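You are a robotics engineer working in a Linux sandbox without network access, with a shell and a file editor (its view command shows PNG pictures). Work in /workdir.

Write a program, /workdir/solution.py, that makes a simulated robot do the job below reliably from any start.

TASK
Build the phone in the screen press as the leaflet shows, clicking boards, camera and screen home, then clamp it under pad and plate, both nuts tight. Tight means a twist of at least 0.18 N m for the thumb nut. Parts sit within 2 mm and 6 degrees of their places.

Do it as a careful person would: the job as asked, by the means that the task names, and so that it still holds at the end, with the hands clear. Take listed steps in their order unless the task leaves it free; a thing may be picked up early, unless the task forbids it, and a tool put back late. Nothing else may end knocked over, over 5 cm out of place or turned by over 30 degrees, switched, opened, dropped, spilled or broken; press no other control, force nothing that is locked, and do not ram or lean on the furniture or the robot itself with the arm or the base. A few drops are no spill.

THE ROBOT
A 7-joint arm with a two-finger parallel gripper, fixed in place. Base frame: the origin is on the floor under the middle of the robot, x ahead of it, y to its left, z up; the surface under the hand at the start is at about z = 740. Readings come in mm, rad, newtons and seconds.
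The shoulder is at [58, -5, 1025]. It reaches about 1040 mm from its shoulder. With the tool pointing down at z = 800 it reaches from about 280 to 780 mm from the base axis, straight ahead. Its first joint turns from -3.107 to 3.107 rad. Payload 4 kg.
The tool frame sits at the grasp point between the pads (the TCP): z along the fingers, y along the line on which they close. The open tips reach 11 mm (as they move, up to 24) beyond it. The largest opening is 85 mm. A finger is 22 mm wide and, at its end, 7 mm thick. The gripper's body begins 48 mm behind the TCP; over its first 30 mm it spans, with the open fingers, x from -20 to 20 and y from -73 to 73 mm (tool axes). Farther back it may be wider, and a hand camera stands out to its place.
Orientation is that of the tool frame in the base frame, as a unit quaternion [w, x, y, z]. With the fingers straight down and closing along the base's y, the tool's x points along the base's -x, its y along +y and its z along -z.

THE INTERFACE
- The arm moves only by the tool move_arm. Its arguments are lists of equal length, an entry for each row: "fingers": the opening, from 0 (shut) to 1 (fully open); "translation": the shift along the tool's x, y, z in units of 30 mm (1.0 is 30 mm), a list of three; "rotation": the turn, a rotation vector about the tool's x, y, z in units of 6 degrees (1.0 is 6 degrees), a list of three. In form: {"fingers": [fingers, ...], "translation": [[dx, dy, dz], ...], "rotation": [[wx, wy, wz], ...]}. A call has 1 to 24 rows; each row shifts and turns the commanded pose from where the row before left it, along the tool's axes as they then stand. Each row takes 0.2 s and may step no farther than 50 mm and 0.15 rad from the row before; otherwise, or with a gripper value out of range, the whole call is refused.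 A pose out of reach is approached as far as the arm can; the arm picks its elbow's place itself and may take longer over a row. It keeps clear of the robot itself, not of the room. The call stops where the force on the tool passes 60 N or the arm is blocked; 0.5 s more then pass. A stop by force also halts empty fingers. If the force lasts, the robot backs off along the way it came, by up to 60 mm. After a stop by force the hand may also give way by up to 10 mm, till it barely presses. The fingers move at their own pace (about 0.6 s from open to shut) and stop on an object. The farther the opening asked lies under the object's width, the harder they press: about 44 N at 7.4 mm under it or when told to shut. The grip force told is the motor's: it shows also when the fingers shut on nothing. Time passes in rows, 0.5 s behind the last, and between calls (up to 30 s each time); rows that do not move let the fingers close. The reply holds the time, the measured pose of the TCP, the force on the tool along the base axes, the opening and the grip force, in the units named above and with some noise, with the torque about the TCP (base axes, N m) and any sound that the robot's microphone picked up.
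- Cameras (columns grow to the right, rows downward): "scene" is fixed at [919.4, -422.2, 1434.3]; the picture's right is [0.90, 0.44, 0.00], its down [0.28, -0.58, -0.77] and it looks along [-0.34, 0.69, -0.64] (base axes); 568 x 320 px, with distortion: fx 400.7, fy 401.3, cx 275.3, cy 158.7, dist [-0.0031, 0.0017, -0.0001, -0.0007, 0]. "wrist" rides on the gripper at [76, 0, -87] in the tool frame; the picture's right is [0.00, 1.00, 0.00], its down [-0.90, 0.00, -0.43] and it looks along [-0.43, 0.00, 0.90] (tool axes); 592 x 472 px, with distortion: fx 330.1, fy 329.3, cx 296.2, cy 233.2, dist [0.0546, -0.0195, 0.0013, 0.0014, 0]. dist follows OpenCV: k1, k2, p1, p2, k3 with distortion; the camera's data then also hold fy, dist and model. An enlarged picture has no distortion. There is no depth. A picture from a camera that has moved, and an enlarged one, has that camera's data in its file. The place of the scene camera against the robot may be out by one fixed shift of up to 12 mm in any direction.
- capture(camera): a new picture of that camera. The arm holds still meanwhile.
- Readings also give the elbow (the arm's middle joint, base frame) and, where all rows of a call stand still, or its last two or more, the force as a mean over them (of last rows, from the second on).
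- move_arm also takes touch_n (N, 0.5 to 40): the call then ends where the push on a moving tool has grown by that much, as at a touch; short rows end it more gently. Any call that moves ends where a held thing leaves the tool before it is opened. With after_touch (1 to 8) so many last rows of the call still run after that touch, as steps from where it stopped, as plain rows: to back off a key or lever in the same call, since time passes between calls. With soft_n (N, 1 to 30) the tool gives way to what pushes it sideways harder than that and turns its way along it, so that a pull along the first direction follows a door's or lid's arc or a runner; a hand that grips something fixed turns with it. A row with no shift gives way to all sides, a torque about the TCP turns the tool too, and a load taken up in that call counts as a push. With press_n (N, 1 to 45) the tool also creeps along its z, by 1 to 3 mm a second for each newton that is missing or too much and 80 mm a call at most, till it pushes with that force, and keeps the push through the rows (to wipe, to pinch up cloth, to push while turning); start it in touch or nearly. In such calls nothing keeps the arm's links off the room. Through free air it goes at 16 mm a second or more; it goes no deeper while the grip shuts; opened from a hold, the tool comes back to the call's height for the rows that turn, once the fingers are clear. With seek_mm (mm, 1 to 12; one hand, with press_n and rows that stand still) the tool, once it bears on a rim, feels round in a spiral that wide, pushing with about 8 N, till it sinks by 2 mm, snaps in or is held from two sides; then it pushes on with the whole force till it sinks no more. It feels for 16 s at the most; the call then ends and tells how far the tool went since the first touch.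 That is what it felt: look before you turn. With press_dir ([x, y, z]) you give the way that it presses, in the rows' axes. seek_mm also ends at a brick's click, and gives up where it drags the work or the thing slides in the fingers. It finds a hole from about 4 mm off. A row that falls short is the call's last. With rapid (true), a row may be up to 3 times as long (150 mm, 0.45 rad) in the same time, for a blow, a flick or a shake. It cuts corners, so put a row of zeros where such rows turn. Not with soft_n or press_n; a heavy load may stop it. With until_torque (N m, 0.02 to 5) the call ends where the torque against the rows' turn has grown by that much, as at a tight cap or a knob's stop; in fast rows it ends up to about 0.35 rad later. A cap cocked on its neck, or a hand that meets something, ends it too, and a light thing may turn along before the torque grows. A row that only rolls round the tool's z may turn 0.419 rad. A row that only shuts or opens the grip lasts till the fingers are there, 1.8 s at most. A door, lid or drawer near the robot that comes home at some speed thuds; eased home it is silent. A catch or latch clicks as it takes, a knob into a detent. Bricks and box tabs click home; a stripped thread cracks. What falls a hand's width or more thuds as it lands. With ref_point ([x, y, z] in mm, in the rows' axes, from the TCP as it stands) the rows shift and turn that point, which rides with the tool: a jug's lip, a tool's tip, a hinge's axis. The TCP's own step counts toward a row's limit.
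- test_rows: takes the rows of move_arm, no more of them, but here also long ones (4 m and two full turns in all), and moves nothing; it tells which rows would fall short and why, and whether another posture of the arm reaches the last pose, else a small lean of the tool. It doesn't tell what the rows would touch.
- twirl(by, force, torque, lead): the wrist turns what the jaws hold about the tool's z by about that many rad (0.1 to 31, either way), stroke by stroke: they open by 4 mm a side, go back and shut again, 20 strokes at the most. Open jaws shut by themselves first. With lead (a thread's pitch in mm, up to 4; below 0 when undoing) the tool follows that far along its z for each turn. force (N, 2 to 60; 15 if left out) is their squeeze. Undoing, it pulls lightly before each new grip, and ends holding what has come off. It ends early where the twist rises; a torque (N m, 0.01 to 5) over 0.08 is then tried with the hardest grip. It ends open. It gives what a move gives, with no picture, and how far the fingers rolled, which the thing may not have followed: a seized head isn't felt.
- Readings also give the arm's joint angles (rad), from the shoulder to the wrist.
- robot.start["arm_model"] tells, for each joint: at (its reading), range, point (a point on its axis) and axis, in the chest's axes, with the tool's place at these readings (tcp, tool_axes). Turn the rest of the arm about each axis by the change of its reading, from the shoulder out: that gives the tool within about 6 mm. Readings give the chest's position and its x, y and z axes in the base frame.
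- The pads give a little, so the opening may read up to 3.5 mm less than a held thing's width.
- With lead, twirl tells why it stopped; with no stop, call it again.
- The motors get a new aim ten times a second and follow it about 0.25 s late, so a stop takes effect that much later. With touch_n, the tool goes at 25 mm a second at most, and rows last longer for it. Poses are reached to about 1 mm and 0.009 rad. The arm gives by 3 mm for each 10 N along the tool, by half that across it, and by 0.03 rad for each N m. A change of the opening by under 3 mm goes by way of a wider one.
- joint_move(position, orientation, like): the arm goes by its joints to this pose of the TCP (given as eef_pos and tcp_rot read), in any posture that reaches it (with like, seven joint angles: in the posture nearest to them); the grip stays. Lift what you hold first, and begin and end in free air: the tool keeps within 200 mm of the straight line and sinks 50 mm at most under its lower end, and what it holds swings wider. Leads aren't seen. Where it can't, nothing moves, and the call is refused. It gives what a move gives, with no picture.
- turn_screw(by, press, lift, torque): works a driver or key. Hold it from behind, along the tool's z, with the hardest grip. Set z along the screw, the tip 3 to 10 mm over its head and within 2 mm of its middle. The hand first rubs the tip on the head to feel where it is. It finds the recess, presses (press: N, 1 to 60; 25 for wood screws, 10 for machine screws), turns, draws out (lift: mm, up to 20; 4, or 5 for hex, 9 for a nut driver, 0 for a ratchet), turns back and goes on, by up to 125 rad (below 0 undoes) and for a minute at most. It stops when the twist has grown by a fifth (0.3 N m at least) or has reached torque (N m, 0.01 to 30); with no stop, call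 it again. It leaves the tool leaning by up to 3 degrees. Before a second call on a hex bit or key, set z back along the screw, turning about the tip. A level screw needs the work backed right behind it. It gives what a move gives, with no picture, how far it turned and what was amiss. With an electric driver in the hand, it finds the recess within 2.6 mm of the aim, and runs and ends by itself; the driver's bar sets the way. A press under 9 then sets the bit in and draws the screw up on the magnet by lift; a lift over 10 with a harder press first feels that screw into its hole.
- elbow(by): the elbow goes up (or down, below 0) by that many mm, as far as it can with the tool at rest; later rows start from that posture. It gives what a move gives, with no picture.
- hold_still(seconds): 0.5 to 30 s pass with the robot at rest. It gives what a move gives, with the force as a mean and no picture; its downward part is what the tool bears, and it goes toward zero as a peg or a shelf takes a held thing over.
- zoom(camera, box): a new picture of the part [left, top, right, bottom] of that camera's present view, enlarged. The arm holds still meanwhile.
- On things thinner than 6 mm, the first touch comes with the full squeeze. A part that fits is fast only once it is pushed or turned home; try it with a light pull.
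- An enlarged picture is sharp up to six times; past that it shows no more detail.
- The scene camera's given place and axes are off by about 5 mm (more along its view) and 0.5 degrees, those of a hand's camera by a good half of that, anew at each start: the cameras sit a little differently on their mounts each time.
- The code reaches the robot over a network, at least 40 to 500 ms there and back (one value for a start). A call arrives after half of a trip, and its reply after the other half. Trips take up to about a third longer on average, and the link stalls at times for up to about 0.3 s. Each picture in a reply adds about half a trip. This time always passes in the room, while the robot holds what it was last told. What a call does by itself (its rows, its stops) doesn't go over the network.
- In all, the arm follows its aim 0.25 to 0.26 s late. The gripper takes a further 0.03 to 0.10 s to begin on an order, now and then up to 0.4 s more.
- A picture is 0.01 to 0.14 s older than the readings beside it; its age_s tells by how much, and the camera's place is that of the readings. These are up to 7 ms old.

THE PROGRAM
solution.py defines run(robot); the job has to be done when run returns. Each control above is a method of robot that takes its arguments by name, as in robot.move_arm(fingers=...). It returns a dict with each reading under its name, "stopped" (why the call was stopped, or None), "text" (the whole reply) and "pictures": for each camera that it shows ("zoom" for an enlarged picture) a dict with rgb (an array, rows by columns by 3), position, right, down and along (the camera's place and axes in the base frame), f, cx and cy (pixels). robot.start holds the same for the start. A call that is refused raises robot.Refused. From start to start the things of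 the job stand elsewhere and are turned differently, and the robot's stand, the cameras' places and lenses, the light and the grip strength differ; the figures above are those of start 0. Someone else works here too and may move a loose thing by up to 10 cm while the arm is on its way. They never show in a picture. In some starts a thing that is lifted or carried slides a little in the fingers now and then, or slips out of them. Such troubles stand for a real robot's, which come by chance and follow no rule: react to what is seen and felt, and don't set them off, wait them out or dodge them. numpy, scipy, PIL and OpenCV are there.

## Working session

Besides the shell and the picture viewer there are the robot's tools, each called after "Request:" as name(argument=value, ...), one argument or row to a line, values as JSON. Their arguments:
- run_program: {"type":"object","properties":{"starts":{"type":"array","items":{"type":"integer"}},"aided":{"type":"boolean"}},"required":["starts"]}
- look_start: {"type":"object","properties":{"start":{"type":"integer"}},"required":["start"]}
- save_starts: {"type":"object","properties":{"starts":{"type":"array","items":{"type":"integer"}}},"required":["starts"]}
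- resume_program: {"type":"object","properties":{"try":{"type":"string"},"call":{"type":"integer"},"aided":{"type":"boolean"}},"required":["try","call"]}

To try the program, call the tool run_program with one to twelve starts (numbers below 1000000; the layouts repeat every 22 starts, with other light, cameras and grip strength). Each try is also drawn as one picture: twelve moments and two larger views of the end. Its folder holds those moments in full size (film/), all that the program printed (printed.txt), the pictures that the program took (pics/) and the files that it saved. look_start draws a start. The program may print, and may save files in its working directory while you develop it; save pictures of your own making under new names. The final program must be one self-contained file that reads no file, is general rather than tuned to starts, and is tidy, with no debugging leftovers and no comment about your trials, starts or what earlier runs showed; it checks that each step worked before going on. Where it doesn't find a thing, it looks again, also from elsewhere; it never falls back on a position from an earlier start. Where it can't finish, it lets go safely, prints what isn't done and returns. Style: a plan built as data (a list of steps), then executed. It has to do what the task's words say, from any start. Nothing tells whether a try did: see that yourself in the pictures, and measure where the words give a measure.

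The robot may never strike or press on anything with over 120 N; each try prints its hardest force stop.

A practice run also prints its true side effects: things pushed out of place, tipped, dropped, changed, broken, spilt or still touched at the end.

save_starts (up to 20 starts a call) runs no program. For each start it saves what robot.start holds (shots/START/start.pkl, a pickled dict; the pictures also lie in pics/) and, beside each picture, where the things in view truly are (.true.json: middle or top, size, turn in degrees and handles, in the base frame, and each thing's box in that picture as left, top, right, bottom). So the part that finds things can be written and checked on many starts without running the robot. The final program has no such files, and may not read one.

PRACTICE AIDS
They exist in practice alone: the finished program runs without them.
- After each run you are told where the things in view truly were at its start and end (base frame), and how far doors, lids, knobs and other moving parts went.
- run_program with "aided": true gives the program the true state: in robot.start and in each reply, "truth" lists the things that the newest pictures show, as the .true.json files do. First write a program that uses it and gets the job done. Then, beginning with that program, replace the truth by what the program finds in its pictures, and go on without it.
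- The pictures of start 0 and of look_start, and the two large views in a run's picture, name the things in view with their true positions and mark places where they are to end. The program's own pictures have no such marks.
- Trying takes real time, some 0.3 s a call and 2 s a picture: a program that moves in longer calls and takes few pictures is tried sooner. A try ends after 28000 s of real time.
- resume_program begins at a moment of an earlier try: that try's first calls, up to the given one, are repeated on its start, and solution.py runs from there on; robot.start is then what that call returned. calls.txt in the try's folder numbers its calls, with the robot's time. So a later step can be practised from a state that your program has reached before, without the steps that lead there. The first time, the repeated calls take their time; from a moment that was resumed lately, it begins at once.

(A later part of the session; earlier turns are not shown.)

View /workdir/runs/038_start54/film.png

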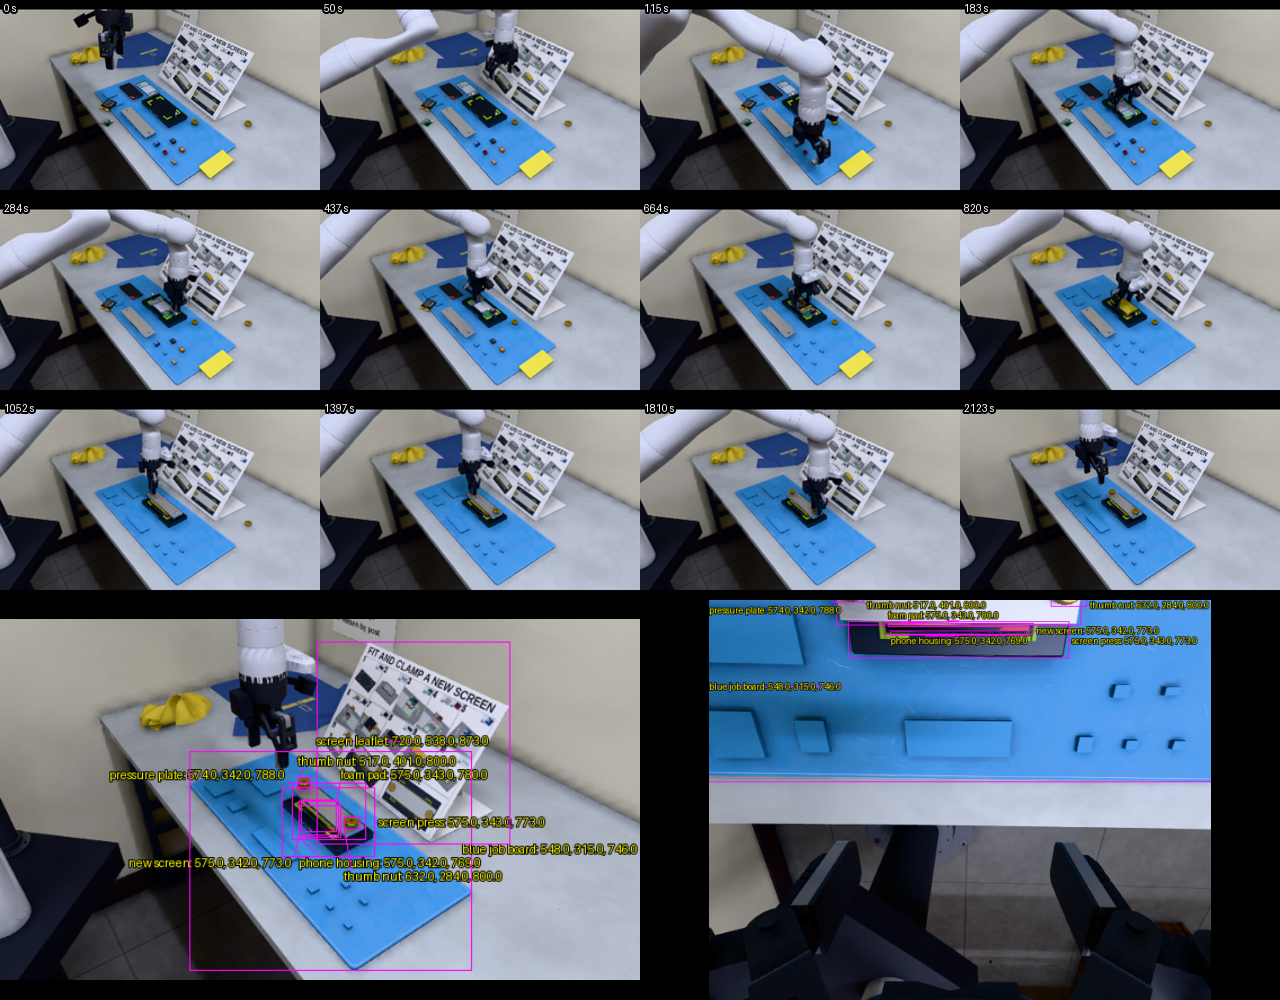

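View /workdir/runs/038_start55/film.png

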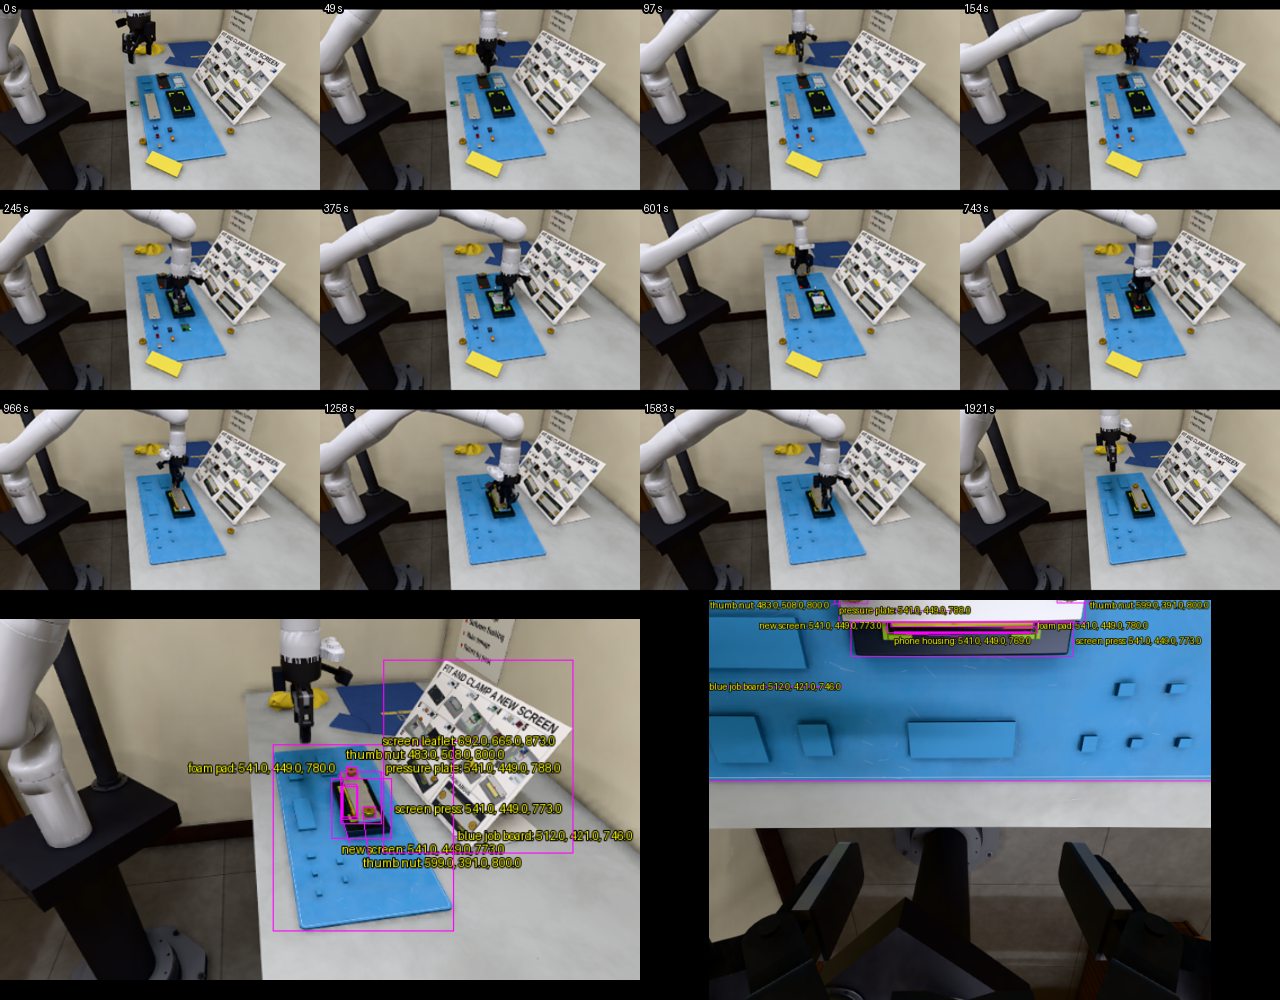

